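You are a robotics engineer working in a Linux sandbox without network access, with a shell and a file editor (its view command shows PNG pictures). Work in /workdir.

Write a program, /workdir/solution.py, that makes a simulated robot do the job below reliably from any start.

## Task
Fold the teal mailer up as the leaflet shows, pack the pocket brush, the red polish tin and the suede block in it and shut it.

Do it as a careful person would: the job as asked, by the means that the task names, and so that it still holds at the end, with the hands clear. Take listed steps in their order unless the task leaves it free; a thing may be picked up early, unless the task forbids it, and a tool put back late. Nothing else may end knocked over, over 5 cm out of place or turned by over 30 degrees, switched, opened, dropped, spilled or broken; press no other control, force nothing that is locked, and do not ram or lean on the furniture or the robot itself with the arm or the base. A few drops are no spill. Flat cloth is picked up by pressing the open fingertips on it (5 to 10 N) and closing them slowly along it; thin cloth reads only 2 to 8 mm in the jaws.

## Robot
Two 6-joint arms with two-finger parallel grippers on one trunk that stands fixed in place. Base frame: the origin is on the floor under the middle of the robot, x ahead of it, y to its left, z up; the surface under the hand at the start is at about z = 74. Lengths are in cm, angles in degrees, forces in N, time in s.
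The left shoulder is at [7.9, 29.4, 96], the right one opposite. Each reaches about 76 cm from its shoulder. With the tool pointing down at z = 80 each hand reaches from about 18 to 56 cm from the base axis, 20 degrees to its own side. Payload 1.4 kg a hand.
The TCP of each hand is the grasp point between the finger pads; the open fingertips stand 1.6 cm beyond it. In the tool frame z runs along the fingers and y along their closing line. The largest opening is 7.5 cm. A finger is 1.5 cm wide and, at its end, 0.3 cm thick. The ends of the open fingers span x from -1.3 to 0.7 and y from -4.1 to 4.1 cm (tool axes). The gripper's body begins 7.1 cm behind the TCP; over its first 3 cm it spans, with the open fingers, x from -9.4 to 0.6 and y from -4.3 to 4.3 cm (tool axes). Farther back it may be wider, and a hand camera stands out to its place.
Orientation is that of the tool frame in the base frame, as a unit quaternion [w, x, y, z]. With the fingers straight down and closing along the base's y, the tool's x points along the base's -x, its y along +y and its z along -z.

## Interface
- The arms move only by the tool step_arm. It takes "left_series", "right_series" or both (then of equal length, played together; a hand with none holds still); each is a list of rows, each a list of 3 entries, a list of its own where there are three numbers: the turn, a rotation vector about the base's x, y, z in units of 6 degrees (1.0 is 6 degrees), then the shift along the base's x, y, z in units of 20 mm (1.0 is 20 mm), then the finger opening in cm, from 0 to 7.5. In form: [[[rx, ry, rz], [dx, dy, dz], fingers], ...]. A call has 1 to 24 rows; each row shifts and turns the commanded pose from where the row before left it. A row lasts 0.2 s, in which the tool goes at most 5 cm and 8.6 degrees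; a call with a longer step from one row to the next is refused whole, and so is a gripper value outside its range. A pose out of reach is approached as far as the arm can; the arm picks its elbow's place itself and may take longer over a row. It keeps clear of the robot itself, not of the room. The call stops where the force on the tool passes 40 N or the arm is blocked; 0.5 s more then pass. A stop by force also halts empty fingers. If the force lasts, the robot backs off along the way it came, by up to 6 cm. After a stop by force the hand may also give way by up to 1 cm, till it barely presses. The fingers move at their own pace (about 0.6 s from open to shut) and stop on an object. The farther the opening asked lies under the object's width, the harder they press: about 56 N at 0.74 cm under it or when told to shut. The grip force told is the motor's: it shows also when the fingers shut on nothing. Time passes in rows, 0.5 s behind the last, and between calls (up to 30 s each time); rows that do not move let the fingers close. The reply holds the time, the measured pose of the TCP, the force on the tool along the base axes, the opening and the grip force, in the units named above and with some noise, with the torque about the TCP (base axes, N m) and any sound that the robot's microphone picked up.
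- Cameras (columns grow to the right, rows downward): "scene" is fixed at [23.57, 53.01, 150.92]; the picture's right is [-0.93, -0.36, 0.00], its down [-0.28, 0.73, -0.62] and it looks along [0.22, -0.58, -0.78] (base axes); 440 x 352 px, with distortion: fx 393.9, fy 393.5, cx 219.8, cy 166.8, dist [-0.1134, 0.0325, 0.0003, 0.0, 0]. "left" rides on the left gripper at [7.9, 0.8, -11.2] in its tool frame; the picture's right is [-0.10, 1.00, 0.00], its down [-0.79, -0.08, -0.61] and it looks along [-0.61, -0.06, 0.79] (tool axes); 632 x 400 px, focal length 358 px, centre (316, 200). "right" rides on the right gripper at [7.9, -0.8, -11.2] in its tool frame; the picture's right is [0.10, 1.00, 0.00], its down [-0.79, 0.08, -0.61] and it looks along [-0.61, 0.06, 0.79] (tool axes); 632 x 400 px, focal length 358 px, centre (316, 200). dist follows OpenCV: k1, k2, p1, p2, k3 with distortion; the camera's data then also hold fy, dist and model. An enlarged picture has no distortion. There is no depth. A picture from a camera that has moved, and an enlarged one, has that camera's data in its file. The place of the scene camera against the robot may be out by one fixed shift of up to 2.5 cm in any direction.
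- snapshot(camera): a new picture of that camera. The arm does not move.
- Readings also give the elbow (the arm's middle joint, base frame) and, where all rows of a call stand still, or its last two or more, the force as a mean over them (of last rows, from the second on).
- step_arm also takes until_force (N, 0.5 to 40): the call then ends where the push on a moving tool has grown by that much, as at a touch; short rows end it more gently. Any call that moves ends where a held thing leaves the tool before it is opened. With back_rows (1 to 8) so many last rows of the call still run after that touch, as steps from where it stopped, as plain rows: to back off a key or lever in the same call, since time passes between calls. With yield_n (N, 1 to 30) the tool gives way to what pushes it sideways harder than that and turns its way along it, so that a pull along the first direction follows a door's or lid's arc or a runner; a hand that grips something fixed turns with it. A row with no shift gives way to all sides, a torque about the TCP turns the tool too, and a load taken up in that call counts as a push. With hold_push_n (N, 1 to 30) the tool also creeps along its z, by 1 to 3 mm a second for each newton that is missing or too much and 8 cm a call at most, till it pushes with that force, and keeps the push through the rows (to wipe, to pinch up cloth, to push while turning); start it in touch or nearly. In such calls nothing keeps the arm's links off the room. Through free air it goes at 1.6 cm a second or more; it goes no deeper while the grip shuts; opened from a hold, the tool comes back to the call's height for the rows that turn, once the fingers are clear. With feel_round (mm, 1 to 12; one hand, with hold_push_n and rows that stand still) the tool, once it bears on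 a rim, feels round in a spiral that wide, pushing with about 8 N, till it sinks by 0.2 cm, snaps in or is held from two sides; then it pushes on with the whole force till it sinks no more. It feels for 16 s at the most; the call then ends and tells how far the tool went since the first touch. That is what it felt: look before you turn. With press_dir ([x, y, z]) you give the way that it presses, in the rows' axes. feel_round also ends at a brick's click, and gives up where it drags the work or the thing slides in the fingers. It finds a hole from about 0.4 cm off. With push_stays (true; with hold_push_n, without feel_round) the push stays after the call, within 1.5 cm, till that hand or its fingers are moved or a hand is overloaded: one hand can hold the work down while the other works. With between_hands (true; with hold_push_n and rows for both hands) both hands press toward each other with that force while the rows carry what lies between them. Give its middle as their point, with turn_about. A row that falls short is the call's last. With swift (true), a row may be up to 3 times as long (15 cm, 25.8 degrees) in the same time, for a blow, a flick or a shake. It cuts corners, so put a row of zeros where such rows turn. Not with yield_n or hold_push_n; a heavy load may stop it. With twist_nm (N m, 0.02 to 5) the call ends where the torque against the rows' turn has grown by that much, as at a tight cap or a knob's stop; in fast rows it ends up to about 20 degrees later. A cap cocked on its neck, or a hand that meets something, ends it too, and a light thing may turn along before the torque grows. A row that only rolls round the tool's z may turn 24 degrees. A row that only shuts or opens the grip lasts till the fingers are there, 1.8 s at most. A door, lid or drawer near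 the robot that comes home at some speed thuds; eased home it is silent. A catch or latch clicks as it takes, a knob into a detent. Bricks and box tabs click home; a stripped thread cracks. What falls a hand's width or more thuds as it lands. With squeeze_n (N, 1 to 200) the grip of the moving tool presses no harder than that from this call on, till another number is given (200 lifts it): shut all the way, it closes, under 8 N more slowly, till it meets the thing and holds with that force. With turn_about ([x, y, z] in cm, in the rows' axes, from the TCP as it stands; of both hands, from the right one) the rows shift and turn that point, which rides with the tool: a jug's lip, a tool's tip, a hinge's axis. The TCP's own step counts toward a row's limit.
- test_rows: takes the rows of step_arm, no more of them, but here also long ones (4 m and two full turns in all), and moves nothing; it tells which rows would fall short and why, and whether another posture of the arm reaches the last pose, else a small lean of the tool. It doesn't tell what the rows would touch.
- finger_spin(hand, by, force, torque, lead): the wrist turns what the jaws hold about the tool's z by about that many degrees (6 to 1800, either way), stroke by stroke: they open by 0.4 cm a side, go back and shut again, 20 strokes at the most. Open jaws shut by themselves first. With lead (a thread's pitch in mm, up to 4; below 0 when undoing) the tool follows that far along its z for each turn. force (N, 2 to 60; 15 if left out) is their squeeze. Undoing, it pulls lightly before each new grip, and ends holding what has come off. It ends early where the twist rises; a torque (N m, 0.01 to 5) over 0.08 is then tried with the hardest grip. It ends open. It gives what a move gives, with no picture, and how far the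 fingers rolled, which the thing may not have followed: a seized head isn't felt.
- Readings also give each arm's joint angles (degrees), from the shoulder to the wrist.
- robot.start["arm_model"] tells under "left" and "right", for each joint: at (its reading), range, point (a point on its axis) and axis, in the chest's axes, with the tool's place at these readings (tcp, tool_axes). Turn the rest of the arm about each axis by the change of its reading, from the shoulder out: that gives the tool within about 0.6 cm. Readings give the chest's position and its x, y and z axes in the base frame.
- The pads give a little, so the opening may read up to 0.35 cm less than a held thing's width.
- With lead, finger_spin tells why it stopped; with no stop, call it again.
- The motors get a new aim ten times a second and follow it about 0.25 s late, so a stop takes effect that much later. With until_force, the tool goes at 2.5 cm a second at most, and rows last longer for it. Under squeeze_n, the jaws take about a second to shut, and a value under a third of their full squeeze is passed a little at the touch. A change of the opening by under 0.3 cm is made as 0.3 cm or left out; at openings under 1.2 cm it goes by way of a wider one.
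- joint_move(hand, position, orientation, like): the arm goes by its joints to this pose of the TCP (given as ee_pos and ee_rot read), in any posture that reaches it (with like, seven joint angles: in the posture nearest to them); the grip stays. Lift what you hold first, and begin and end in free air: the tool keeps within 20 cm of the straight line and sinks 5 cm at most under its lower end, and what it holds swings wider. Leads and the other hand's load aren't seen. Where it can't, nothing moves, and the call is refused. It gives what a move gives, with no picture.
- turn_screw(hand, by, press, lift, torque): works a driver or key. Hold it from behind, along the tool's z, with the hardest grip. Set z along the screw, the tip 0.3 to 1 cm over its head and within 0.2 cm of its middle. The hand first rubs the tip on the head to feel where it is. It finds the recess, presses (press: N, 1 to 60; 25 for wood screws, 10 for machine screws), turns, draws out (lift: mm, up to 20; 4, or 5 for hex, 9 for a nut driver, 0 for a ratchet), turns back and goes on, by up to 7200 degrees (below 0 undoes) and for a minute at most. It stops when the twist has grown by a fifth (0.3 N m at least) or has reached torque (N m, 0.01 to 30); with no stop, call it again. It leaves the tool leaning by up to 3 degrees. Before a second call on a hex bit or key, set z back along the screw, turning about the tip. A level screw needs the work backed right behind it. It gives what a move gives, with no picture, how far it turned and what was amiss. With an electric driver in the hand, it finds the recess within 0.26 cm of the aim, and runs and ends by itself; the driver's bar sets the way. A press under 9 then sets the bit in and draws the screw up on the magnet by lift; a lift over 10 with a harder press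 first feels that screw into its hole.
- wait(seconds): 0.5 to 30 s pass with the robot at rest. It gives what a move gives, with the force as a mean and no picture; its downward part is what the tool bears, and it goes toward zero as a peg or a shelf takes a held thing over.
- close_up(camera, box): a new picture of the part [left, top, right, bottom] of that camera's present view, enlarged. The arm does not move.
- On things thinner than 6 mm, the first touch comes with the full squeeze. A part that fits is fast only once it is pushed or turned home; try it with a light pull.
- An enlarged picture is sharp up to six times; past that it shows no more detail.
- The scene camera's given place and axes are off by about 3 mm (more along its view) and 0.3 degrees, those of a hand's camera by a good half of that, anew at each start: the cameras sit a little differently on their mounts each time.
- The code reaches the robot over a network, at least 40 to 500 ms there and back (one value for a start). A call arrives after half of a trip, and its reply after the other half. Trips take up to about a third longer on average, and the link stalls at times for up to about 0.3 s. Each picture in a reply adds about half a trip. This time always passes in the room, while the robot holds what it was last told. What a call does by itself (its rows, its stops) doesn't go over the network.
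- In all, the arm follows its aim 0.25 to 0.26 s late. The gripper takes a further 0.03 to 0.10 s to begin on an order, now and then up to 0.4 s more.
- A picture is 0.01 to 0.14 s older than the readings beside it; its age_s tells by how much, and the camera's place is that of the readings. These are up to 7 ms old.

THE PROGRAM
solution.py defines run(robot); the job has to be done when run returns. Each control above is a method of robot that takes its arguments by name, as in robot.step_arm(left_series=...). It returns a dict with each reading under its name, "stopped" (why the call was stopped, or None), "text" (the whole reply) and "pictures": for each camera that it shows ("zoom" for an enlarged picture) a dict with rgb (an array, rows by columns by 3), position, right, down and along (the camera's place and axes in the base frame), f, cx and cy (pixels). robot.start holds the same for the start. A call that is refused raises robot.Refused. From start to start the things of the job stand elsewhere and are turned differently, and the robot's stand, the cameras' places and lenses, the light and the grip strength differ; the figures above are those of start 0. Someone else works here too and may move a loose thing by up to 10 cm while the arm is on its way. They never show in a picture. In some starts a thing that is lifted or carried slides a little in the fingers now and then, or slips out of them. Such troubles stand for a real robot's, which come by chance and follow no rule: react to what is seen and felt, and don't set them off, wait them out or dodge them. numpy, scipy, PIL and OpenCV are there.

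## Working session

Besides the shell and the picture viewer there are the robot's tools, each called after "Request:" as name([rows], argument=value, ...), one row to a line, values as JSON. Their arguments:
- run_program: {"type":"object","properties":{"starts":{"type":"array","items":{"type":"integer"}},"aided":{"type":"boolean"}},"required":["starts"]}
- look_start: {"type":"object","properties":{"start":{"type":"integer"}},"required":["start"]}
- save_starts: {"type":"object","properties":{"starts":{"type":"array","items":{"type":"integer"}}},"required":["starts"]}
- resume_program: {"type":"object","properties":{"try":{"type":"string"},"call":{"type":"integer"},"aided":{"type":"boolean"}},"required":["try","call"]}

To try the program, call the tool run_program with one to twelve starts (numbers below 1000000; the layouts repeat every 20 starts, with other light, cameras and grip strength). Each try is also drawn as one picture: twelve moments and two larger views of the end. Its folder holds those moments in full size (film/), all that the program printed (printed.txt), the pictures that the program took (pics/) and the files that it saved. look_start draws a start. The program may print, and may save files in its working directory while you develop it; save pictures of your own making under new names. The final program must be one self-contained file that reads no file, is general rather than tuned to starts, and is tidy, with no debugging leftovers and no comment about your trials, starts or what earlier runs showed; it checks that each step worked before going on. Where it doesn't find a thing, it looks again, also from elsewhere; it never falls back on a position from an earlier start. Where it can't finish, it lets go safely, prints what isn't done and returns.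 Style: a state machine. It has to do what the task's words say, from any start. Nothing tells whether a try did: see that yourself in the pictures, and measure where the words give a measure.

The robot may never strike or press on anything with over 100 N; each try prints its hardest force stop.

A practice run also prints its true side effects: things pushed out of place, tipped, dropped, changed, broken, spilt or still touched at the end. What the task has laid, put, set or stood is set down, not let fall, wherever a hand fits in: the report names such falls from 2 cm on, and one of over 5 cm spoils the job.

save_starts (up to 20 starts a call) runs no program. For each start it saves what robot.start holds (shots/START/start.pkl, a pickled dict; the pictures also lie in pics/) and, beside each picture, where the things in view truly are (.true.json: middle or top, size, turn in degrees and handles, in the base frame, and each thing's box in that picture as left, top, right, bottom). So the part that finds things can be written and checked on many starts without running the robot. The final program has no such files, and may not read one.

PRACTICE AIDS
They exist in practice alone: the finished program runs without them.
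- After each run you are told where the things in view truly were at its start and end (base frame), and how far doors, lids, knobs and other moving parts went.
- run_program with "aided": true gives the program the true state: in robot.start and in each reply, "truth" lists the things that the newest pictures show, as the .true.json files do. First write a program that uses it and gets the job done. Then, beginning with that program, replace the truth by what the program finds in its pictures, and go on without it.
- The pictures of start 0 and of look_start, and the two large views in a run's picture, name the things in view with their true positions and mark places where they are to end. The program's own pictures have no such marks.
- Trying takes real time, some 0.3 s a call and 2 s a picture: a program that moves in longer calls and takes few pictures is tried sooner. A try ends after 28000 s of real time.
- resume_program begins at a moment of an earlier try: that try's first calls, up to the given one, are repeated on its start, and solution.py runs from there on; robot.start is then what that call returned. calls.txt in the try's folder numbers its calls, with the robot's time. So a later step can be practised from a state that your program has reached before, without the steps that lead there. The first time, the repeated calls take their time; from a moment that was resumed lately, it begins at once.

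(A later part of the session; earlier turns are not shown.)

```bash
cd /workdir; cat dev/src/d_sight.py dev/src/e_find.py
```

```text
# ---------------------------------------------------------------- pictures

WOOD_COLOUR = np.array([1.25, 1.0, 0.66])
# From the hand's place: the corners of a finger and of the gripper's body, and the top of an open fingertip.
FINGER_CORNERS = [np.array(corners) for corners in (
    [(0.6, 0, 0), (0.6, 0.3, 0), (0.6, 1.0, -3.6), (0.6, 0, -3.6), (-0.6, 0, 0), (-4.0, 0, -3.6)],
    [(0.6, 1.0, -3.6), (0.6, 2.4, -7), (0.6, 2.0, -9), (0.6, 0, -9), (0.6, 0, -3.6), (-4.0, 0, -3.6), (-7, 0, -7)])]
BODY_CORNERS = np.array([(x, y, z) for x, z in ((0.6, -7.8), (0.6, -12)) for y in (-5.6, 5.6)])
TIP_MARKS = np.array([(0.55, -3.93, 0), (0.55, 3.93, 0)])


def shot_axes(shot):
    return Rotation.from_matrix(np.column_stack([shot['right'], shot['down'], shot['along']])).as_matrix()


def fill(canvas, pixels):
    cv2.fillPoly(canvas, [np.int32(np.round(np.clip(pixels, -4000, 4000) * 16))], 1, shift=4)


def hull(pixels):
    return cv2.convexHull(np.float32(pixels))[:, 0]


def grown(mask, by):
    return cv2.dilate(np.uint8(mask), cv2.getStructuringElement(cv2.MORPH_ELLIPSE, (2 * by + 1,) * 2)) > 0


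def sampled(image, pixels, order=0):
    return map_coordinates(image, [pixels[..., 1], pixels[..., 0]], order=order, cval=0)


class Camera:
    """The camera on a hand: its mount, its lens and its colour cast."""

    def __init__(self, hand, shot):
        tcp, R = hand.reading
        self.hand = hand
        self.mount = R.T @ (shot['position'] - tcp) - FINGERTIP
        self.axes = R.T @ shot_axes(shot)
        self.focal, self.centre = shot['f'], np.array([shot['cx'], shot['cy']]) - 0.5
        self.shift, self.gains = np.zeros(3), np.ones(3)

    def pixels(self, points):
        """Where points given in the camera's own axes show."""
        return points[..., :2] / np.maximum(points[..., 2:], 1.0) * self.focal + self.centre

    def own_pixels(self, points, shift=None):
        """Where points that ride with the hand show."""
        return self.pixels((points - self.mount - (self.shift if shift is None else shift)) @ self.axes)

    def pose_at(self, q, errors=None):
        errors = self.hand.errors if errors is None else errors
        place, R = self.hand.pose_at(q, errors)
        return place + R @ (self.mount + self.shift), R @ turn(errors[12:]) @ self.axes

    def adjust(self, pictures):
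        """Takes the colour cast from the table, and the mount's true place from the open fingertips."""
        wood = []
        for picture in pictures:
            pixels = picture.pixels(np.array([(x, y, TABLE) for x in range(30, 56) for y in range(-36, 37)], float))
            colours = np.column_stack([sampled(picture.rgb[..., i], pixels) for i in range(3)]).astype(float)
            wood.append(colours[(colours[:, 0] > np.maximum(colours[:, 1], 70)) & ~sampled(picture.hidden, pixels)])
        wood = np.vstack(wood)
        if len(wood):
            self.gains = WOOD_COLOUR / np.median(wood / np.maximum(wood[:, 1:2], 1), axis=0)
        green = np.float32(np.percentile([picture.rgb[..., 1] for picture in pictures], 80, axis=0))
        tips = np.array([find_tip(green, pixel) for pixel in self.own_pixels(TIP_MARKS, np.zeros(3))])
        if np.isfinite(tips).all():
            self.shift = least_squares(lambda shift: (self.own_pixels(TIP_MARKS, shift) - tips).ravel(), np.zeros(3)).x


def find_tip(green, expected):
    """The pixel at the top of the dark fingertip that stands up near the expected one."""
    left, top = np.int32(expected) - 24
    patch = cv2.resize(green[top:top + 54, left:left + 48], None, fx=4, fy=4, interpolation=cv2.INTER_CUBIC)
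    dark, light = np.percentile(patch[-30:], 12), np.median(patch[:40])
    _, labels = cv2.connectedComponents(np.uint8(patch < (dark + light) / 2))
    rows, columns = np.nonzero(labels == np.bincount(labels[-1], minlength=2)[1:].argmax() + 1)
    if light < 1.5 * dark + 10 or len(rows) < 500 or rows[12] < 4:
        return np.nan, np.nan
    return left + (columns[rows < rows[12] + 24].mean() + 0.5) / 4 - 0.5, top + rows[12] / 4 - 0.5


class Picture:
    """A picture of a hand's camera, sorted by colours."""

    def __init__(self, camera, shot, gap, other_arm):
        R = shot_axes(shot) @ camera.axes.T
        q = arm_joints(camera.hand.side, shot['position'] - R @ (camera.mount + FINGERTIP), R)
        self.camera, self.q = camera, camera.hand.q if q is None else q
        self.rgb, self.gap, self.other_arm = np.uint8(shot['rgb']), gap, other_arm
        self.develop()

    def develop(self):
        """Works the picture out with what is now known of its camera."""
        self.eye, self.axes = self.camera.pose_at(self.q)
        gripper, self.hidden = self.robot_masks()
        red, green, blue = cv2.split(cv2.GaussianBlur(np.float32(self.rgb * self.camera.gains), (0, 0), 0.7))
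        cool, warm = (green - red) / (green + red + 12), (red - blue) / (red + blue + 12)
        light = (red + green + blue) / 3
        woody = (abs(cv2.blur(cool, (3, 3)) + 0.115) < 0.039) & (abs(cv2.blur(warm, (3, 3)) - 0.31) < 0.095)
        usual = np.percentile(light[woody & ~self.hidden], 65) if (woody & ~self.hidden).mean() > 0.02 else 130
        around = cv2.morphologyEx(np.minimum(light, np.float32(usual)), cv2.MORPH_CLOSE, np.ones((75, 75)))
        self.teal = (cool > 0.12) & ~gripper
        self.wood = woody & (light > 0.52 * around) & (light > 0.35 * usual) & ~self.hidden
        self.red = (cool < -0.27) & (light > 0.2 * usual) & ~self.hidden
        self.yellow = (warm > 0.5) & (cool > -0.22) & (light > 0.27 * usual) & ~self.hidden
        self.dark = (light < 0.68 * usual) & ~(self.wood | self.teal | self.red | self.yellow | self.hidden)
        self.backdrop = (cool < 0.08) & (light > 0.45 * usual) & ~self.hidden
        self.tealness = (green - red) / np.float32(usual)
        self.evidence = cv2.resize(np.float32(self.teal) - self.backdrop, None, fx=0.5, fy=0.5,
                                   interpolation=cv2.INTER_AREA)

    def robot_masks(self):
        """Where the picture's own gripper shows, and where that or the other arm does."""
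        gripper, arm = np.zeros((2, *self.rgb.shape[:2]), np.uint8)
        fill(gripper, hull(self.camera.own_pixels(BODY_CORNERS)))
        for corners, side in itertools.product(FINGER_CORNERS, (1, -1)):
            fill(gripper, hull(self.camera.own_pixels((corners + self.gap / 2 * Y) * [1, side, 1])))
        centres = (self.other_arm[:, :3] - self.eye) @ self.axes
        for centre, radius in zip(centres, self.other_arm[:, 3]):
            if centre[2] > radius + 2:
                size = self.camera.focal * (radius + 0.5) * np.linalg.norm(centre) / centre[2] ** 2
                cv2.circle(arm, np.int32(self.camera.pixels(centre)).tolist(), int(size), 1, -1)
        return gripper > 0, grown(gripper, 4) | (arm > 0)

    def pixels(self, points):
        return self.camera.pixels((points - self.eye) @ self.axes)

    def ground(self, pixel, height=0.0):
        """The place at this height over the table that shows at the pixel."""
        ray = self.axes @ np.append((pixel - self.camera.centre) / self.camera.focal, 1)
        return self.eye + ray * (TABLE + height - self.eye[2]) / min(ray[2], -0.05)


# ---------------------------------------------------------------- following the mailer

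def silhouette(picture, mailer, shape, scale, border=(0, 0)):
    canvas = np.zeros(shape, np.uint8)
    for outline in mailer.outlines():
        fill(canvas, (picture.pixels(outline) + 0.5) * scale - 0.5 + border)
    return canvas


def aligned(picture, mailer, turns):
    """The mailer shifted, and turned by one of the turns, so that it best covers the picture's teal."""
    evidence = cv2.resize(picture.evidence, None, fx=0.5, fy=0.5, interpolation=cv2.INTER_AREA)
    border = np.array([60, 45])
    rows, columns = np.indices(2 * border[::-1] + 1)
    farness = np.hypot(columns - border[0], rows - border[1])
    options = []
    for twist in turns:
        turned = mailer.moved({'heading': twist})
        cover = silhouette(picture, turned, evidence.shape + 2 * border[::-1], 0.25, border)
        scores = cv2.matchTemplate(np.float32(cover), evidence, cv2.TM_CCORR) - farness
        row, column = np.unravel_index(scores.argmax(), scores.shape)
        options.append((scores.max() - abs(wrapped(twist)) / 10, twist, 4 * (border - [column, row])))
    _, twist, shift = max(options, key=lambda option: option[0])
    middle = mailer.points().mean(axis=0)
    step = picture.ground(picture.pixels(middle) + shift, middle[2] - TABLE) - middle
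    return mailer.moved({'x': step[0], 'y': step[1], 'heading': twist})


class Edges:
    """The mailer's edges that a picture should show, each with the nearest one that it does show."""

    def __init__(self, picture, mailer, reach):
        rays = picture.eye - mailer.points(EDGE_PANEL, EDGE_PLACE)
        facing = (rays * mailer.turns[EDGE_PANEL, :, 2]).sum(axis=1) / np.linalg.norm(rays, axis=1)
        before = mailer.first_hit(picture.eye, mailer.points(EDGE_PANEL, EDGE_PLACE - 0.15 * EDGE_OUT))
        beyond = mailer.first_hit(picture.eye, mailer.points(EDGE_PANEL, EDGE_PLACE + 0.4 * EDGE_OUT))
        keep = (abs(facing) > 0.12) & (before > -0.1) & (abs(beyond) > 0.15) & (rays @ picture.axes[:, 2] < -5)
        self.picture, self.panel, out = picture, EDGE_PANEL[keep], EDGE_OUT[keep]
        self.place = EDGE_PLACE[keep] + np.sign(facing[keep, None]) * CARD / 2 * Z
        self.outline = np.isinf(beyond[keep])

        pixels, ahead, outward = (picture.pixels(mailer.points(self.panel, self.place + 0.05 * step))
                                  for step in (0, np.cross(Z, out), out))
        across = (ahead - pixels)[:, ::-1] * [1, -1]
        across *= np.sign((across * (outward - pixels)).sum(axis=1, keepdims=True))
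        self.across = across / (np.linalg.norm(across, axis=1, keepdims=True) + 1e-9)

        steps = np.arange(-reach - 4, reach + 5)
        line = pixels[:, None] + steps[:, None] * self.across[:, None]
        tealness, teal, backdrop = (sampled(picture.tealness, line, 1), sampled(picture.teal, line),
                                    sampled(picture.backdrop, line))
        fall = np.pad(tealness[:, :-2] - tealness[:, 2:], ((0, 0), (1, 1)))
        fall = np.where(self.outline[:, None], fall, abs(fall))
        plausible = teal[:, 1:-7] & np.where(self.outline[:, None], backdrop[:, 8:], teal[:, 8:])
        peaks = plausible & (fall[:, 4:-4] >= fall[:, 3:-5]) & (fall[:, 4:-4] >= fall[:, 5:-3])
        best = (np.where(peaks, fall[:, 4:-4], 0) / (1 + (steps[4:-4] / reach) ** 2)).argmax(axis=1)
        index = np.arange(len(best))
        low, top, high = (fall[index, best + k] for k in (3, 4, 5))
        self.offset = best - reach + np.clip(0.5 * (low - high) / (low - 2 * top + high - 1e-9), -0.5, 0.5)
        self.target = pixels + self.offset[:, None] * self.across
        self.strength = np.where(peaks[index, best], top, 0)
        self.found = self.strength > 0.04
        known = teal | backdrop
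        self.in_view = known[:, reach - 1] & known[:, reach + 9]

    def misses(self, mailer):
        """By how many pixels each edge of this mailer misses the one found for it."""
        return ((self.picture.pixels(mailer.points(self.panel, self.place)) - self.target) * self.across).sum(axis=1)


def refined(pictures, mailer, spreads, reaches):
    """Fits the values named in spreads to the pictures' edges. Returns the mailer and the information on them."""
    prior = np.diag(1 / np.array(list(spreads.values())) ** 2)
    start, information = mailer, prior
    for reach in reaches:
        edges = [Edges(picture, mailer, reach) for picture in pictures]
        trust = np.concatenate([edge.found * np.where(edge.outline, 1, 0.4 * (reach < 8)) for edge in edges])
        misses, *nudged = (np.concatenate([edge.misses(option) for edge in edges])
                           for option in [mailer] + [mailer.moved({name: 0.01}) for name in spreads])
        slopes, scale = (np.array(nudged) - misses).T / 0.01, max(0.8, reach / 4)
        gone, step = np.array([mailer[name] - start[name] for name in spreads]), np.zeros(len(spreads))
        for _ in range(6):
            weights = trust / (1 + ((misses + slopes @ step) / scale) ** 2) / (2 * scale) ** 2
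            information = slopes.T @ (slopes * weights[:, None]) + prior
            step = -np.linalg.solve(information, slopes.T @ (weights * misses) + prior @ gone)
        mailer = mailer.moved(dict(zip(spreads, step)))
    return mailer, information


def match(pictures, mailer):
    """Length of the mailer's outline that the pictures confirm, and its share of what they could."""
    edges = [Edges(picture, mailer, 3) for picture in pictures]
    confirmed = sum((edge.outline & edge.found & (abs(edge.offset) < 2.5)).sum() for edge in edges)
    expected = sum((edge.outline & edge.in_view).sum() for edge in edges)
    return confirmed * EDGE_SPACING, confirmed / max(expected, confirmed, 1)


def agreement(picture, mailer):
    """How well the mailer explains the picture, in square centimetres."""
    per_cm = picture.camera.focal / 2 / np.linalg.norm(mailer.place - picture.eye)
    covered = (silhouette(picture, mailer, picture.evidence.shape, 0.5) * picture.evidence).sum() / per_cm ** 2
    edges = Edges(picture, mailer, 3)
    return covered + 0.6 * EDGE_SPACING * ((np.minimum(edges.strength / 0.12, 1) - 0.4) * edges.in_view).sum()


def tracked(pictures, mailer, ranges, loose):
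    """The mailer fitted to the pictures.

    The creases in ranges may stand anywhere within theirs; the loose ones may be a little off.
    """
    spreads = {'x': 1.0, 'y': 1.0, 'heading': 3.0, **dict.fromkeys(loose, 2.5), **dict.fromkeys(ranges, 5.0)}
    mailer, _ = refined(pictures, mailer, spreads, (20, 12, 7))
    for _ in range(2 if ranges else 0):
        for name, (low, high) in ranges.items():
            options = [mailer] + [mailer.but({name: angle}) for angle in np.arange(low, high + 1, 5.0)]
            mailer = max(options, key=lambda option: sum(agreement(picture, option) for picture in pictures))
        mailer, _ = refined(pictures, mailer, spreads, (10, 6))
    return refined(pictures, mailer, spreads, (4, 3))[0]


# ---------------------------------------------------------------- finding the blank, calibrating the arms

BLANK_SPREADS = {'x': 4.0, 'y': 4.0, 'z': 2.0, 'heading': 8.0, 'roll': 4.0, 'pitch': 4.0}
ERROR_SPREADS = np.array([1, 1, 1, 3, 3, 3, 1, 0.3, 0.3, 0.5, 0.5, 0.5, 0.15, 0.15, 0.15])
SIGHTING_SLACK = np.array([0.1, 0.1, 0.08, 0.15, 0.15, 0.15])

# How the flat blank seemed to lie (values as in BLANK_SPREADS) to a camera believed to be at eye and axes.
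Sighting = namedtuple('Sighting', 'camera q eye axes values weights')


def flat_fit(picture, blank):
    """The blank as this one picture shows it, with the information on its pose, or None."""
    blank = aligned(picture, aligned(picture, blank, (-9, -6, -3, 0, 3, 6, 9)), (0,))
    blank, information = refined([picture], blank, BLANK_SPREADS, (24, 16, 10, 6, 4, 3))
    length, share = match([picture], blank)
    return (blank, information) if length > 25 and share > 0.75 else None


def find_blank(pictures):
    """The flat blank, wherever it lies in the pictures, or None."""
    def largest_patch(picture):
        _, _, sizes, middles = cv2.connectedComponentsWithStats(np.uint8(picture.teal))
        return max(zip(sizes[1:, cv2.CC_STAT_AREA], map(tuple, middles[1:])), default=(0, (0, 0)))

    found = []
    for picture in sorted(pictures, key=largest_patch)[-4:]:
        x, y, _ = picture.ground(np.array(largest_patch(picture)[1]))
        guesses = [Mailer({'x': x - 4 * cos(heading), 'y': y - 4 * sin(heading), 'heading': heading})
                   for heading in range(0, 360, 30)]
        for turns in ((-10, 0, 10), (-5, 0, 5), (-5, 0, 5)):
            guesses = [aligned(picture, guess, turns) for guess in guesses]
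        for guess in sorted(guesses, key=lambda guess: agreement(picture, guess))[-3:]:
            fit = flat_fit(picture, guess)
            if fit:
                found.append((match([picture], fit[0])[0], {name: fit[0][name] for name in ('x', 'y', 'heading')}))
    return Mailer(max(found, key=lambda entry: entry[0])[1]) if found else None


def sightings(pictures, blank):
    found = []
    for picture in pictures:
        fit = flat_fit(picture, blank)
        if fit:
            spread = np.linalg.inv(fit[1]) + np.diag(SIGHTING_SLACK ** 2)
            found.append(Sighting(picture.camera, picture.q, picture.eye, picture.axes,
                                  np.array([fit[0][name] for name in BLANK_SPREADS]),
                                  np.linalg.inv(np.linalg.cholesky(spread))))
    return found


def calibrate(hands, series):
    """Sets the hands' errors from series of sightings, each of the blank lying still.

    Returns the blank of the last series and the share of its sightings that agree.
    """
    def miss(sighting, errors, blank):
        eye, axes = sighting.camera.pose_at(sighting.q, errors)
        carry = sighting.axes @ axes.T
        place = sighting.eye + carry @ (np.array([*blank[:2], TABLE]) - eye) - TABLE * Z
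        R = carry @ turn(blank[2] * Z)
        roll, pitch = np.degrees([-R[1, 2], R[0, 2]])
        off = np.array([*place, bearing((turn([-roll, -pitch, 0]) @ R)[:, 0]), roll, pitch]) - sighting.values
        off[3] = wrapped(off[3])
        return sighting.weights @ off

    def misses(values):
        errors = dict(zip(hands, values[:30].reshape(2, 15)))
        return np.array([miss(sighting, errors[sighting.camera.hand], blank)
                         for group, blank in zip(series, values[30:].reshape(-1, 3)) for sighting in group])

    values = np.concatenate([hand.errors for hand in hands] + [group[0].values[[0, 1, 3]] for group in series])
    trust = 1.0
    for _ in range(4):
        values = least_squares(lambda v: np.append(misses(v) * trust, v[:30] / np.tile(ERROR_SPREADS, 2)), values,
                               method='lm', ftol=1e-3).x
        sizes = np.linalg.norm(misses(values), axis=1, keepdims=True)
        trust = 1 / np.sqrt(1 + (sizes / 4) ** 2)
    for hand, errors in zip(hands, values[:30].reshape(2, 15)):
        hand.errors = errors
    return Mailer(dict(zip(('x', 'y', 'heading'), values[-3:]))), (sizes[-len(series[-1]):] < 6).mean()


# ---------------------------------------------------------------- the things to pack, and the table

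def closed(mask):
    return cv2.morphologyEx(np.uint8(mask), cv2.MORPH_CLOSE, np.ones((7, 7)))


def covered_share(row_sums, pixels):
    """Mean of an image within the hull of the pixels, from the image's running sums along its rows."""
    corners = hull(pixels)
    steps = np.roll(corners, -1, axis=0) - corners
    rows = corners[:, 1].min() + np.ptp(corners[:, 1]) * np.linspace(0.02, 0.98, 25)
    shares = (rows[:, None] - corners[:, 1]) / (steps[:, 1] + 1e-6)
    crossings = np.where(abs(shares - 0.5) <= 0.501, corners[:, 0] + shares * steps[:, 0], np.nan)
    left, right = np.nanmin(crossings, axis=1), np.nanmax(crossings, axis=1)
    before, after = (map_coordinates(row_sums, [rows + 1, x + 0.5], order=1, mode='nearest') for x in (left, right))
    return (after - before).sum() / (right - left).sum()


class Thing:
    """A thing to pack. Its own x runs along its length; its place is its middle."""

    def __init__(self, name, size, rounding, colour, coloured_size, top_share=(1, 1)):
        self.name, self.size, self.colour = name, np.array(size), colour
        self.round = size[0] == size[1]
        self.corners = np.array([(np.sign(cos(angle)) * (size[0] / 2 - rounding) + rounding * cos(angle),
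                                  np.sign(sin(angle)) * (size[1] / 2 - rounding) + rounding * sin(angle), z)
                                 for angle in np.arange(7.5, 360, 15) for z in (-size[2] / 2, size[2] / 2)])
        self.corners[1::2, :2] *= top_share
        self.coloured = self.corners * coloured_size / size + (size[2] - coloured_size[2]) / 2 * Z
        self.pose = None

    def lying(self, x, y, heading):
        return np.array([x, y, TABLE + self.size[2] / 2]), turn(heading * Z)

    def points(self, pose=None):
        place, R = pose or self.pose
        return place + self.corners @ R.T

    def judge(self, picture):
        """A function that tells how much of the thing the picture confirms at a pose (1 is all of it)."""
        masks = closed(getattr(picture, self.colour)), closed(~(picture.wood | picture.teal | picture.hidden))
        sums = [np.pad(np.cumsum((2.0 * mask - 1) * ~picture.hidden, axis=1), ((1, 1), (1, 0))) for mask in masks]

        def score(pose):
            return np.mean([covered_share(row_sums, picture.pixels(pose[0] + points @ pose[1].T))
                            for row_sums, points in zip(sums, (self.coloured, self.corners))])
        return score

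    def fitted(self, judges, pose, shifts, axis):
        """The best score and pose near this one, shifted along the given directions and turned about the axis."""
        def varied(amounts):
            return pose[0] + amounts[1:] @ np.array(shifts), turn(15 * amounts[0] * axis) @ pose[1]

        def cost(amounts):
            return 0.002 * amounts @ amounts - sum(judge(varied(amounts)) for judge in judges)

        count = len(shifts) + 1
        best = minimize(cost, np.zeros(count), method='Nelder-Mead', options={
            'initial_simplex': 0.6 * np.eye(count + 1, count, -1), 'xatol': 0.02, 'fatol': 1e-3})
        return -best.fun, varied(best.x)

    def spotted(self, picture, judge):
        """Poses on the table at which the picture clearly shows the thing."""
        patches = cv2.morphologyEx(np.uint8(getattr(picture, self.colour)), cv2.MORPH_OPEN, np.ones((3, 3)))
        _, labels, sizes, middles = cv2.connectedComponentsWithStats(closed(patches))
        for label in np.nonzero(sizes[1:, cv2.CC_STAT_AREA] > 60)[0] + 1:
            place = picture.ground(middles[label], 0.7 * self.size[2])
            area = sizes[label, cv2.CC_STAT_AREA] * ((place - picture.eye) @ picture.axes[:, 2]
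                                                     / picture.camera.focal) ** 2
            if not (0.15 < area / self.size[:2].prod() < 2.5 and 12 < place[0] < 85 and abs(place[1]) < 65):
                continue
            guess = max((self.lying(*place[:2], heading) for heading in range(0, 180, 15)), key=judge)
            score, pose = self.fitted([judge], guess, (X, Y), Z)
            if score > 0.45 and self.stands_out(picture, pose):
                yield pose

    def stands_out(self, picture, pose):
        """Whether it is mostly table or card that shows round the pose."""
        corners = hull(picture.pixels(pose[0] + (self.corners * (1 + 2.4 / self.size)) @ pose[1].T))
        ring = np.vstack([np.linspace(a, b, int(np.linalg.norm(b - a)) + 1)
                          for a, b in zip(corners, np.roll(corners, -1, axis=0))])
        return sampled(picture.wood | picture.teal, ring).sum() > 0.7 * sampled(~picture.hidden, ring).sum()

    def find(self, pictures, table):
        """The thing's pose on the table, or None where the pictures do not show it."""
        judges = [self.judge(picture) for picture in pictures]
        poses = [pose for picture, judge in zip(pictures, judges) for pose in self.spotted(picture, judge)
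                 if table.margin(pose[0][None]) > 0]
        if not poses:
            return None
        pose = max(poses, key=lambda pose: sum(max(judge(pose), -0.3) for judge in judges))
        clear = [judge for judge in judges if judge(pose) > 0.3]
        return self.fitted(clear, pose, (X, Y), Z)[1]


def things_to_pack():
    return [Thing('red polish tin', (5.4, 5.4, 1.8), 2.7, 'red', (5.4, 5.4, 0.7)),
            Thing('pocket brush', (8.0, 2.8, 2.0), 0.9, 'dark', (8.0, 2.8, 2.0), (0.84, 0.62)),
            Thing('suede block', (6.2, 2.4, 1.8), 0.2, 'yellow', (4.0, 2.4, 1.8))]


class Table:
    """Where the table's top is known to be bare but for loose things, in cells of a centimetre."""

    CORNER, CELLS = np.array([0, -80]), (100, 160)

    def __init__(self, pictures, mailer):
        cells = np.dstack([*(np.indices(self.CELLS) + self.CORNER[:, None, None]), np.full(self.CELLS, TABLE)])
        wood, seen = np.zeros((2, *self.CELLS))
        for picture in pictures:
            pixels, ahead = picture.pixels(cells), (cells - picture.eye) @ picture.axes[:, 2] > 5
            wood += sampled(picture.wood, pixels) & ahead
            seen += sampled(~picture.hidden, pixels) & ahead
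        bare = np.uint8(wood > 0.35 * seen)
        for outline in mailer.outlines():
            fill(bare, (outline[:, :2] - self.CORNER)[:, ::-1])
        bare = ~grown(~grown(cv2.medianBlur(bare, 3), 5), 5)
        walls = ~bare & ((cells[..., 0] > 50) | (abs(cells[..., 1]) > 46))
        self.to_edge = distance_transform_edt(bare) - 0.5
        self.to_walls = distance_transform_edt(~walls) - distance_transform_edt(walls)

    def look_up(self, distances, points):
        return map_coordinates(distances, (points[:, :2] - self.CORNER).T, order=1, mode='nearest')

    def margin(self, points):
        """How far the points lie within the bare top."""
        return self.look_up(self.to_edge, points).min()

    def room(self, balls):
        """Room to whatever stands behind or beside the bare top, such as the leaflet. Takes bare points too."""
        return (self.look_up(self.to_walls, balls) - (balls[:, 3] if balls.shape[1] > 3 else 0)).min()
```

```bash
cd /workdir; cat dev/src/f_bench.py dev/src/g_prepare.py
```

```text
# ---------------------------------------------------------------- moving about and looking

GAZE = unit([-0.42, 0, 0.91])  # in tool axes: the middle of the part of a picture that the fingers leave free
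WANTED_ROOM = 2.5
NO_POINTS = np.zeros((0, 3))

# How a hand holds the mailer: by which part, where the mailer then lay, and the function that lets go.
Hold = namedtuple('Hold', 'part mailer release')


def ramp(angles, values):
    return lambda angle: np.interp(angle, angles, values)


def value_at(angle, value):
    return value(angle) if callable(value) else value


def lowest_corner(R, opening=0.0):
    """How far the fingers reach below the hand's place."""
    return abs(R[2, 0]) * 0.6 + abs(R[2, 1]) * (opening / 2 + 0.25)


class Arc(namedtuple('Arc', 'hinge start quarter radius R behind')):
    """The way of a fingertip that pushes a panel round its crease, from the start toward the quarter turn."""

    def outward(self, angle):
        return self.start * cos(angle) + self.quarter * sin(angle)

    def place(self, angle):
        return self.hinge + self.outward(angle) * value_at(angle, self.radius) - self.behind * self.outward(angle + 90)

    def stops(self, first, last, moment=0.0, inward=0.0, step=8):
        return [Stop(self.place(angle), value_at(angle, self.R), None,
                     value_at(angle, moment) / value_at(angle, self.radius) * self.outward(angle + 90)
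                     - value_at(angle, inward) * self.outward(angle))
                for angle in np.linspace(first, last, 2 + int(abs(last - first) / (step + 0.1)))[1:]]


class Bench:
    """The robot at its table, with what it knows of the mailer and the things."""

    def __init__(self, robot):
        self.robot, self.body = robot, Body(robot)
        self.hands = self.body.hands
        self.cameras = {hand: Camera(hand, robot.start['pictures'][hand.name]) for hand in self.hands.values()}
        self.things, self.packed = things_to_pack(), []
        self.mailer = self.table = None
        self.series = []  # of sightings of the flat blank
        self.lid_side = LEFT  # where the lid points while the first walls go up
        self.locked = set()  # creases that can move no more
        self.holds = {}  # hand -> Hold
        self.loads = {}  # hand -> (thing, its pose in the hand's frame)

    def other(self, hand):
        return self.hands[-hand.side]

    def expect(self, folds):
        self.mailer = self.mailer.but(folds)

    # moves in the mailer's frame

    def placed(self, hand, stop):
        mailer = self.holds[hand].mailer if hand in self.holds else self.mailer
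        place, R, opening, push = stop
        return Stop(None if place is None else mailer.at(place), None if R is None else mailer.axes @ R,
                    opening, None if push is None else mailer.axes @ push)

    def move(self, hand, *stops, pace=2.0, **options):
        """Straight through stops given in the base frame."""
        self.body.play({hand: hand.line(stops, pace)}, **options)

    def go(self, hand, *stops, pace=2.0, **options):
        """Straight through stops given in the mailer's frame."""
        self.move(hand, *(self.placed(hand, stop) for stop in stops), pace=pace, **options)

    def fly(self, hand, place, R, opening):
        """Through free air to a pose given in the mailer's frame."""
        hand.finger = 0.0
        self.travel(hand, *self.placed(hand, Stop(place, R))[:2], opening)

    def back_off(self, hand, distance, rise=0.0):
        place, R = hand.goal
        self.move(hand, Stop(push=NO_PUSH), Stop(place + rise * Z), Stop(place + rise * Z - distance * R[:, 2]))

    def sweep(self, hand, arc, angles, moment, gain=0.4, most=14.0):
        """Pushes a panel along the arc, leg by leg; where the finger lags, it pushes harder and goes on from there."""
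        more = 0.0
        for first, last in zip(angles, angles[1:]):
            for _ in range(4):
                self.go(hand, *arc.stops(first, last, lambda angle: max(0, value_at(angle, moment) + more)), pace=1.5)
                ahead, radius = self.mailer.axes @ arc.outward(last + 90), value_at(last, arc.radius)
                lag = (hand.goal[0] - hand.pose[0]) @ ahead
                usual = value_at(last, moment)
                more = np.clip(more + gain * lag / hand.compliance(ahead) * radius, -0.4 * usual, most)
                if lag < 0.5 + 0.06 * radius or more == most:
                    break
                first = last - np.degrees((lag - 0.3) / radius)

    # ways through free air

    def obstacles(self, hand):
        other = self.other(hand)
        carried = [thing for thing, _ in self.loads.values()]
        things = [thing.points() for thing in self.things if thing.pose and thing not in carried]
        return (arm_balls(other, other.aim, other.opening), self.mailer.raised_points() if self.mailer else NO_POINTS,
                np.vstack(things + [NO_POINTS]))

    def rooms(self, hand, q, opening, obstacles):
        """Room to the other arm, the card, the things, the stand, the table and what stands behind it."""
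        balls = arm_balls(hand, q, opening)
        if hand in self.loads:
            (thing, held), (place, R) = self.loads[hand], hand.pose_at(q)
            corners = place + thing.points(held)[::3] @ R.T
            balls = np.vstack([balls, np.pad(corners, ((0, 0), (0, 1)))])
        arm, card, things = obstacles
        return np.array([room_between(balls, arm) - 1, room_between(balls, card), room_between(balls, things) + 1,
                         room_to_stand(balls), room_to_table(balls), self.table.room(balls) if self.table else 9.0])

    def detours(self, hand, q):
        """Lists of joint angles to pass on leaving q or on coming to it, the plainest first."""
        place, R = hand.pose_at(q)
        out = hand.side * Y
        shifts = (6 * Z, -7 * R[:, 2], 9 * out, 7 * Z + 9 * out, 13 * Z, 5 * Z - 7 * X, 13 * Z + 13 * out)
        return [[]] + [[via] for via in (hand.joints_for(place + shift, R) for shift in shifts) if via is not None]

    def travel(self, hand, place, R, opening):
        """Takes the hand to the pose by a way that keeps clear of everything."""
        end = hand.joints_for(place, R)
        if end is None:
            end = hand.joints_near(place, R, hand.aim)
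        other = self.other(hand)
        if other not in self.holds and self.rooms(hand, end, opening, self.obstacles(hand))[0] < 2 * WANTED_ROOM:
            self.home(other)
        obstacles = self.obstacles(hand)
        wanted = np.minimum(WANTED_ROOM, np.minimum(self.rooms(hand, hand.aim, hand.opening, obstacles),
                                                    self.rooms(hand, end, opening, obstacles)) - 0.3)
        best = None
        pairs = sorted(itertools.product(enumerate(self.detours(hand, hand.aim)), enumerate(self.detours(hand, end))),
                       key=lambda pair: pair[0][0] + pair[1][0])
        for middle in ([], [hand.joints_for(*home_pose(hand))]):
            for (_, leaving), (_, coming) in pairs:
                way = hand.swing(leaving, hand.opening)
                way += hand.swing(leaving + middle + coming + [end], opening)[len(way):]
                rooms = np.min([self.rooms(hand, q, gap, obstacles) for q, gap, _ in way], axis=0)
                want = np.maximum(0, wanted - rooms)
                cost = want @ want + 0.01 * len(way)
                if best is None or cost < best[0]:
                    best = cost, way, want, rooms
                if not want.any():
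                    return self.body.play({hand: way})
            if best[2].max() < 1:
                break
        _, way, want, rooms = best
        if np.any((want > 0.5) & (rooms < 0)):
            raise Setback(f'no clear way for the {hand.name} hand to {np.round(place)}')
        return self.body.play({hand: way})

    def home(self, hand):
        place, R = home_pose(hand)
        if np.linalg.norm(hand.goal[0] - place) > 1:
            self.travel(hand, place, R, hand.opening)

    # holding the mailer

    def take_hold(self, hand, held_part, release):
        self.holds[hand] = Hold(held_part, self.mailer, release)

    def holds_by(self, hand, held_part):
        return hand in self.holds and self.holds[hand].part == held_part

    def release(self, hand):
        if hand in self.holds:
            try:
                self.holds[hand].release(self, hand)
            finally:
                del self.holds[hand]

    # looking

    def picture(self, hand):
        other = self.other(hand)
        shot = self.robot.snapshot(camera=hand.name)['pictures'][hand.name]
        return Picture(self.cameras[hand], shot, hand.gap, arm_balls(other, other.q, other.gap))

    def viewpoint(self, hand, target, R, distance):
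        """The pose with this orientation from which the camera sees the target, or None if it is not to be had."""
        place = target - R @ (distance * GAZE + self.cameras[hand].mount)
        q = hand.joints_for(place, R, margin=4)
        if q is None or joint_room(q) < 4:
            return None
        rooms = self.rooms(hand, q, OPEN, self.obstacles(hand))
        return (place, R) if rooms[0 if self.other(hand) in self.holds else 1:].min() > WANTED_ROOM else None

    def views(self, hand, target, distance, bearings, leans=(15, 25, 5, 35)):
        """Pictures of the target, one from each bearing (0 is the robot's side, 90 the hand's own) that can be had."""
        for angle in bearings:
            out = level(180 - hand.side * angle)
            poses = (self.viewpoint(hand, target, slanted(out, lean, out), distance + more)
                     for more in (0, 5) for lean in leans)
            pose = next(filter(None, poses), None)
            if pose:
                self.travel(hand, *pose, OPEN)
                yield self.picture(hand)

    def look(self, hand, ranges=None, bearings=(50,)):
        """Brings the mailer's place and folds up to date; ranges tells which creases may stand how far off."""
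        points = self.mailer.points()
        middle = (points.min(axis=0) + points.max(axis=0)) / 2
        distance = 31 + 0.5 * (middle[2] - TABLE) + 0.2 * np.ptp(points, axis=0).max()
        spare = [angle for angle in (60, 25, 90, 0) if min(abs(angle - np.array(bearings))) > 12]
        pictures = []
        for picture in self.views(hand, middle, distance, [*bearings, *spare]):
            pictures.append(picture)
            if len(pictures) >= len(bearings) and self.follow(pictures[-2:], ranges or {}):
                return
        if not (pictures and self.follow(pictures[-1:], ranges or {})):
            raise Setback('the mailer does not look as it should')

    def follow(self, pictures, ranges):
        """Fits the mailer to the pictures; tells whether it fits."""
        loose = [name for name in CREASES if self.mailer[name] and name not in self.locked]
        fits = []
        for turns in (None, range(-12, 13, 4), range(-90, 91, 6)):
            start = aligned(pictures[-1], aligned(pictures[-1], self.mailer, turns), (0,)) if turns else self.mailer
            fit = tracked(pictures, start, ranges, loose)
            fits.append((*match(pictures, fit), fit))
            if fits[-1][0] > 15 and fits[-1][1] > 0.85:
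                break
        length, share, fit = max(fits, key=lambda entry: entry[0] * entry[1])
        if length > 15 and share > 0.65:
            self.mailer = fit
        return self.mailer is fit


def home_pose(hand):
    return vec(32, 34 * hand.side, 94), pointing(-Z, -X)


# ---------------------------------------------------------------- getting ready

# Poses (x, y, z, lean) of the left hand from which the table is searched; the right hand mirrors them.
SEARCH_POSES = ((30, 15, 97, 0), (42, 17, 100, -15), (44, 39, 99, -15), (33, 41, 96, 0))
# Leans (ahead, outward) and camera sides (ahead, outward) that put the wrist through the postures it will work in.
TRIAL_VIEWS = (((-10, 25), (0, 1)), ((-25, 0), (0, 1)), ((0, 10), (0, 1)), ((-5, 5), (-1, 0)), ((-25, 10), (-1, 0)),
               ((-10, 25), (-1, 0)), ((0, 48), (-1, 0)), ((-10, 55), (0, -1)))
PRESS_SPOTS = [vec(a, b * side, 0) for a, b in ((7.5, 0), (7.5, 6), (-7.5, 3), (-7.5, 6.5), (7, 10), (-7, 10), (0, 10.7),
                                                (0, 16.2), (13, 0), (13, 6), (15.5, 9), (18, 4))
               for side in ((1, -1) if b else (1,))]
SHOVE_PRESS = 16

Press = namedtuple('Press', 'spot R lean balls')


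def search_table(bench):
    """Pictures of the whole table."""
    pictures = []
    for x, y, z, lean in SEARCH_POSES:
        poses = {hand: (vec(x, y * side, z), leaning(lean, 0, -X)) for side, hand in bench.hands.items()}
        if bench.mailer:
            for hand, pose in poses.items():
                bench.travel(hand, *pose, OPEN)
        else:
            bench.body.play({hand: hand.swing([hand.joints_for(*pose)], OPEN) for hand, pose in poses.items()})
        pictures += [bench.picture(hand) for hand in poses]
    return pictures


def trial_pictures(bench, hand):
    """Pictures of the flat blank from many postures of the arm."""
    pictures, out = [], hand.side * Y
    bench.home(bench.other(hand))
    for (ahead, outward), (camera_ahead, camera_out) in TRIAL_VIEWS:
        R = leaning(ahead, outward * hand.side, camera_ahead * X + camera_out * out)
        pose = bench.viewpoint(hand, bench.mailer.at(4 * X), R, 35)
        if pose and (bench.table or arm_balls(hand, hand.joints_for(*pose), OPEN)[:, 0].max() < 54):
            bench.travel(hand, *pose, OPEN)
            pictures.append(bench.picture(hand))
    return pictures


def calibrate_on_blank(bench, pictures):
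    """Calibrates both arms on the flat blank and finds the things; adds its own pictures to the given ones."""
    for hand in bench.hands.values():
        pictures += trial_pictures(bench, hand)
    series = sightings(pictures, bench.mailer)
    if len(series) < 4:
        raise Setback('the blank is not seen well enough')
    bench.mailer, agreeing = calibrate(list(bench.hands.values()), bench.series + [series])
    if agreeing < 0.85:
        raise Setback('the blank did not lie still')
    bench.series.append(series)
    for picture in pictures:
        picture.develop()
    bench.table = bench.table or Table(pictures, bench.mailer)
    for thing in bench.things:
        thing.pose = thing.find(pictures, bench.table) or thing.pose


def survey(bench):
    bench.mailer = None
    pictures = search_table(bench)
    for camera in bench.cameras.values():
        camera.adjust([picture for picture in pictures if picture.camera is camera])
    for picture in pictures:
        picture.develop()
    bench.mailer = find_blank(pictures)
    if not bench.mailer:
        raise Setback('the flat mailer is not in sight')
    calibrate_on_blank(bench, pictures)
    bench.lid_side = LEFT if wrapped(bench.mailer['heading']) > 0 else RIGHT


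def sideways_goal(bench):
    """The blank lying crosswise, so that one arm has the lid on its side and the other the front wall."""
    return Mailer({'x': 35.5, 'y': -4 * bench.lid_side, 'heading': 92 * bench.lid_side})


def steps_to(mailer, goal):
    return {'x': goal['x'] - mailer['x'], 'y': goal['y'] - mailer['y'],
            'heading': wrapped(goal['heading'] - mailer['heading'])}


def on_the_way(mailer, steps, count):
    return [mailer.moved({name: step * share for name, step in steps.items()}) for share in np.linspace(0, 1, count)]


def lies_sideways(bench):
    steps = steps_to(bench.mailer, sideways_goal(bench))
    return abs(steps['heading']) < 5 and np.hypot(steps['x'], steps['y']) < 1.5


def presses(bench, hand, way):
    """How the hand can press on the blank and stay with it all the way."""
    found, obstacles = [], (NO_POINTS, NO_POINTS, bench.obstacles(hand)[2])
    for spot, angle, lean in itertools.product(PRESS_SPOTS, range(0, 360, 45), (18, 36)):
        R = slanted(level(angle), lean, level(angle))
        spot = spot + (CARD + lowest_corner(R)) * Z
        poses = [(mailer.at(spot), mailer.axes @ R) for mailer in way]
        if any(place[0] < 29 or unit(shoulder(hand.side) - place) @ axes[:, 0] < -0.1 for place, axes in poses):
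            continue
        poses += [(place - 7 * axes[:, 2], axes) for place, axes in (poses[0], poses[-1])]
        angles = [hand.joints_for(*pose) for pose in poses]
        if any(q is None or joint_room(q) < 6 for q in angles):
            continue
        rooms = np.min([bench.rooms(hand, q, 0, obstacles) for q in angles], axis=0)
        if rooms[[2, 3, 5]].min() > 2:
            found.append(Press(spot, R, lean, [arm_balls(hand, q, 0) for q in angles[:len(way)]]))
    return found


def plan_shove(bench):
    """The steps by which to shove the blank now, and a press for both hands or for one."""
    steps = steps_to(bench.mailer, sideways_goal(bench))
    steps['heading'] = 1.1 * steps['heading'] + np.clip(steps['heading'], -3, 3)
    hands = list(bench.hands.values())
    wanted = min(1.5, bench.table.room(bench.mailer.points()) - 0.5)
    for shift, twist in ((1, 1), (0.6, 0.6), (1, 0.3), (0.3, 0.3), (1, 0), (0.4, 0)):
        stroke = {'x': steps['x'] * shift, 'y': steps['y'] * shift, 'heading': steps['heading'] * twist}
        if min(bench.table.room(mailer.points()) for mailer in on_the_way(bench.mailer, stroke, 10)) < wanted:
            continue
        way = on_the_way(bench.mailer, stroke, 4)
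        pairs = [(min(np.linalg.norm(a.spot - b.spot), 24) - (a.lean + b.lean) / 12, a, b)
                 for a, b in itertools.product(*(presses(bench, hand, way) for hand in hands))]
        for _, a, b in sorted(pairs, key=lambda pair: -pair[0]):
            if np.linalg.norm(a.spot - b.spot) > 12 and min(map(room_between, a.balls, b.balls)) > 3:
                return stroke, dict(zip(hands, (a, b)))
    hand = bench.hands[LEFT if bench.mailer['y'] > 0 else RIGHT]
    pull = vec(steps['x'], steps['y'], 0) * min(1, 12 / np.hypot(steps['x'], steps['y']))
    stroke = {'x': pull[0], 'y': pull[1]}
    options = presses(bench, hand, on_the_way(bench.mailer, stroke, 3))
    if not options:
        raise Setback('the blank is out of reach')
    return stroke, {hand: max(options, key=lambda press: bench.mailer.axes @ (press.spot - 3 * X) @ pull)}


def shove_blank(bench):
    """Presses on the blank and slides it toward where it is to lie."""
    stroke, plan = plan_shove(bench)
    for hand in bench.hands.values():
        if hand is not next(iter(plan)):
            bench.home(hand)
    pictures = []
    for hand, press in plan.items():
        bench.fly(hand, press.spot - 7 * press.R[:, 2], press.R, 0)
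        pictures.append(bench.picture(hand))
    planned = bench.mailer
    bench.follow(pictures, {})
    if np.abs(bench.mailer.points() - planned.points()).max() > 2:
        raise Setback('the blank has been moved')
    bench.body.play({hand: hand.line([bench.placed(hand, Stop(press.spot + 0.5 * Z))], 2)
                     for hand, press in plan.items()})
    count = int(max(abs(stroke.get('heading', 0)) / 4, np.hypot(stroke['x'], stroke['y']))) + 3
    way, ways, down = on_the_way(bench.mailer, stroke, count), {}, -SHOVE_PRESS * Z
    for hand, press in plan.items():
        places = [mailer.at(press.spot) for mailer in way]
        drags = [SHOVE_PRESS / 3 * step / max(0.2, np.linalg.norm(step)) for step in np.diff(places, axis=0)]
        angles = [hand.joints_near(place, mailer.axes @ press.R, hand.aim) for place, mailer in zip(places, way)]
        ways[hand] = ([(angles[0], 0, down * share) for share in (0.3, 0.6, 1, 1)]
                      + [(q, 0, down + drag) for q, drag in zip(angles, drags[:1] + drags)]
                      + [(angles[-1], 0, down * share) for share in (1, 0.5, 0)])
    bench.body.play(ways)
    bench.mailer = on_the_way(bench.mailer, stroke, 6)[4]
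    bench.body.play({hand: hand.line([Stop(hand.goal[0] + Z), Stop(hand.goal[0] + Z - 6 * hand.goal[1][:, 2])], 2)
                     for hand in plan})
```

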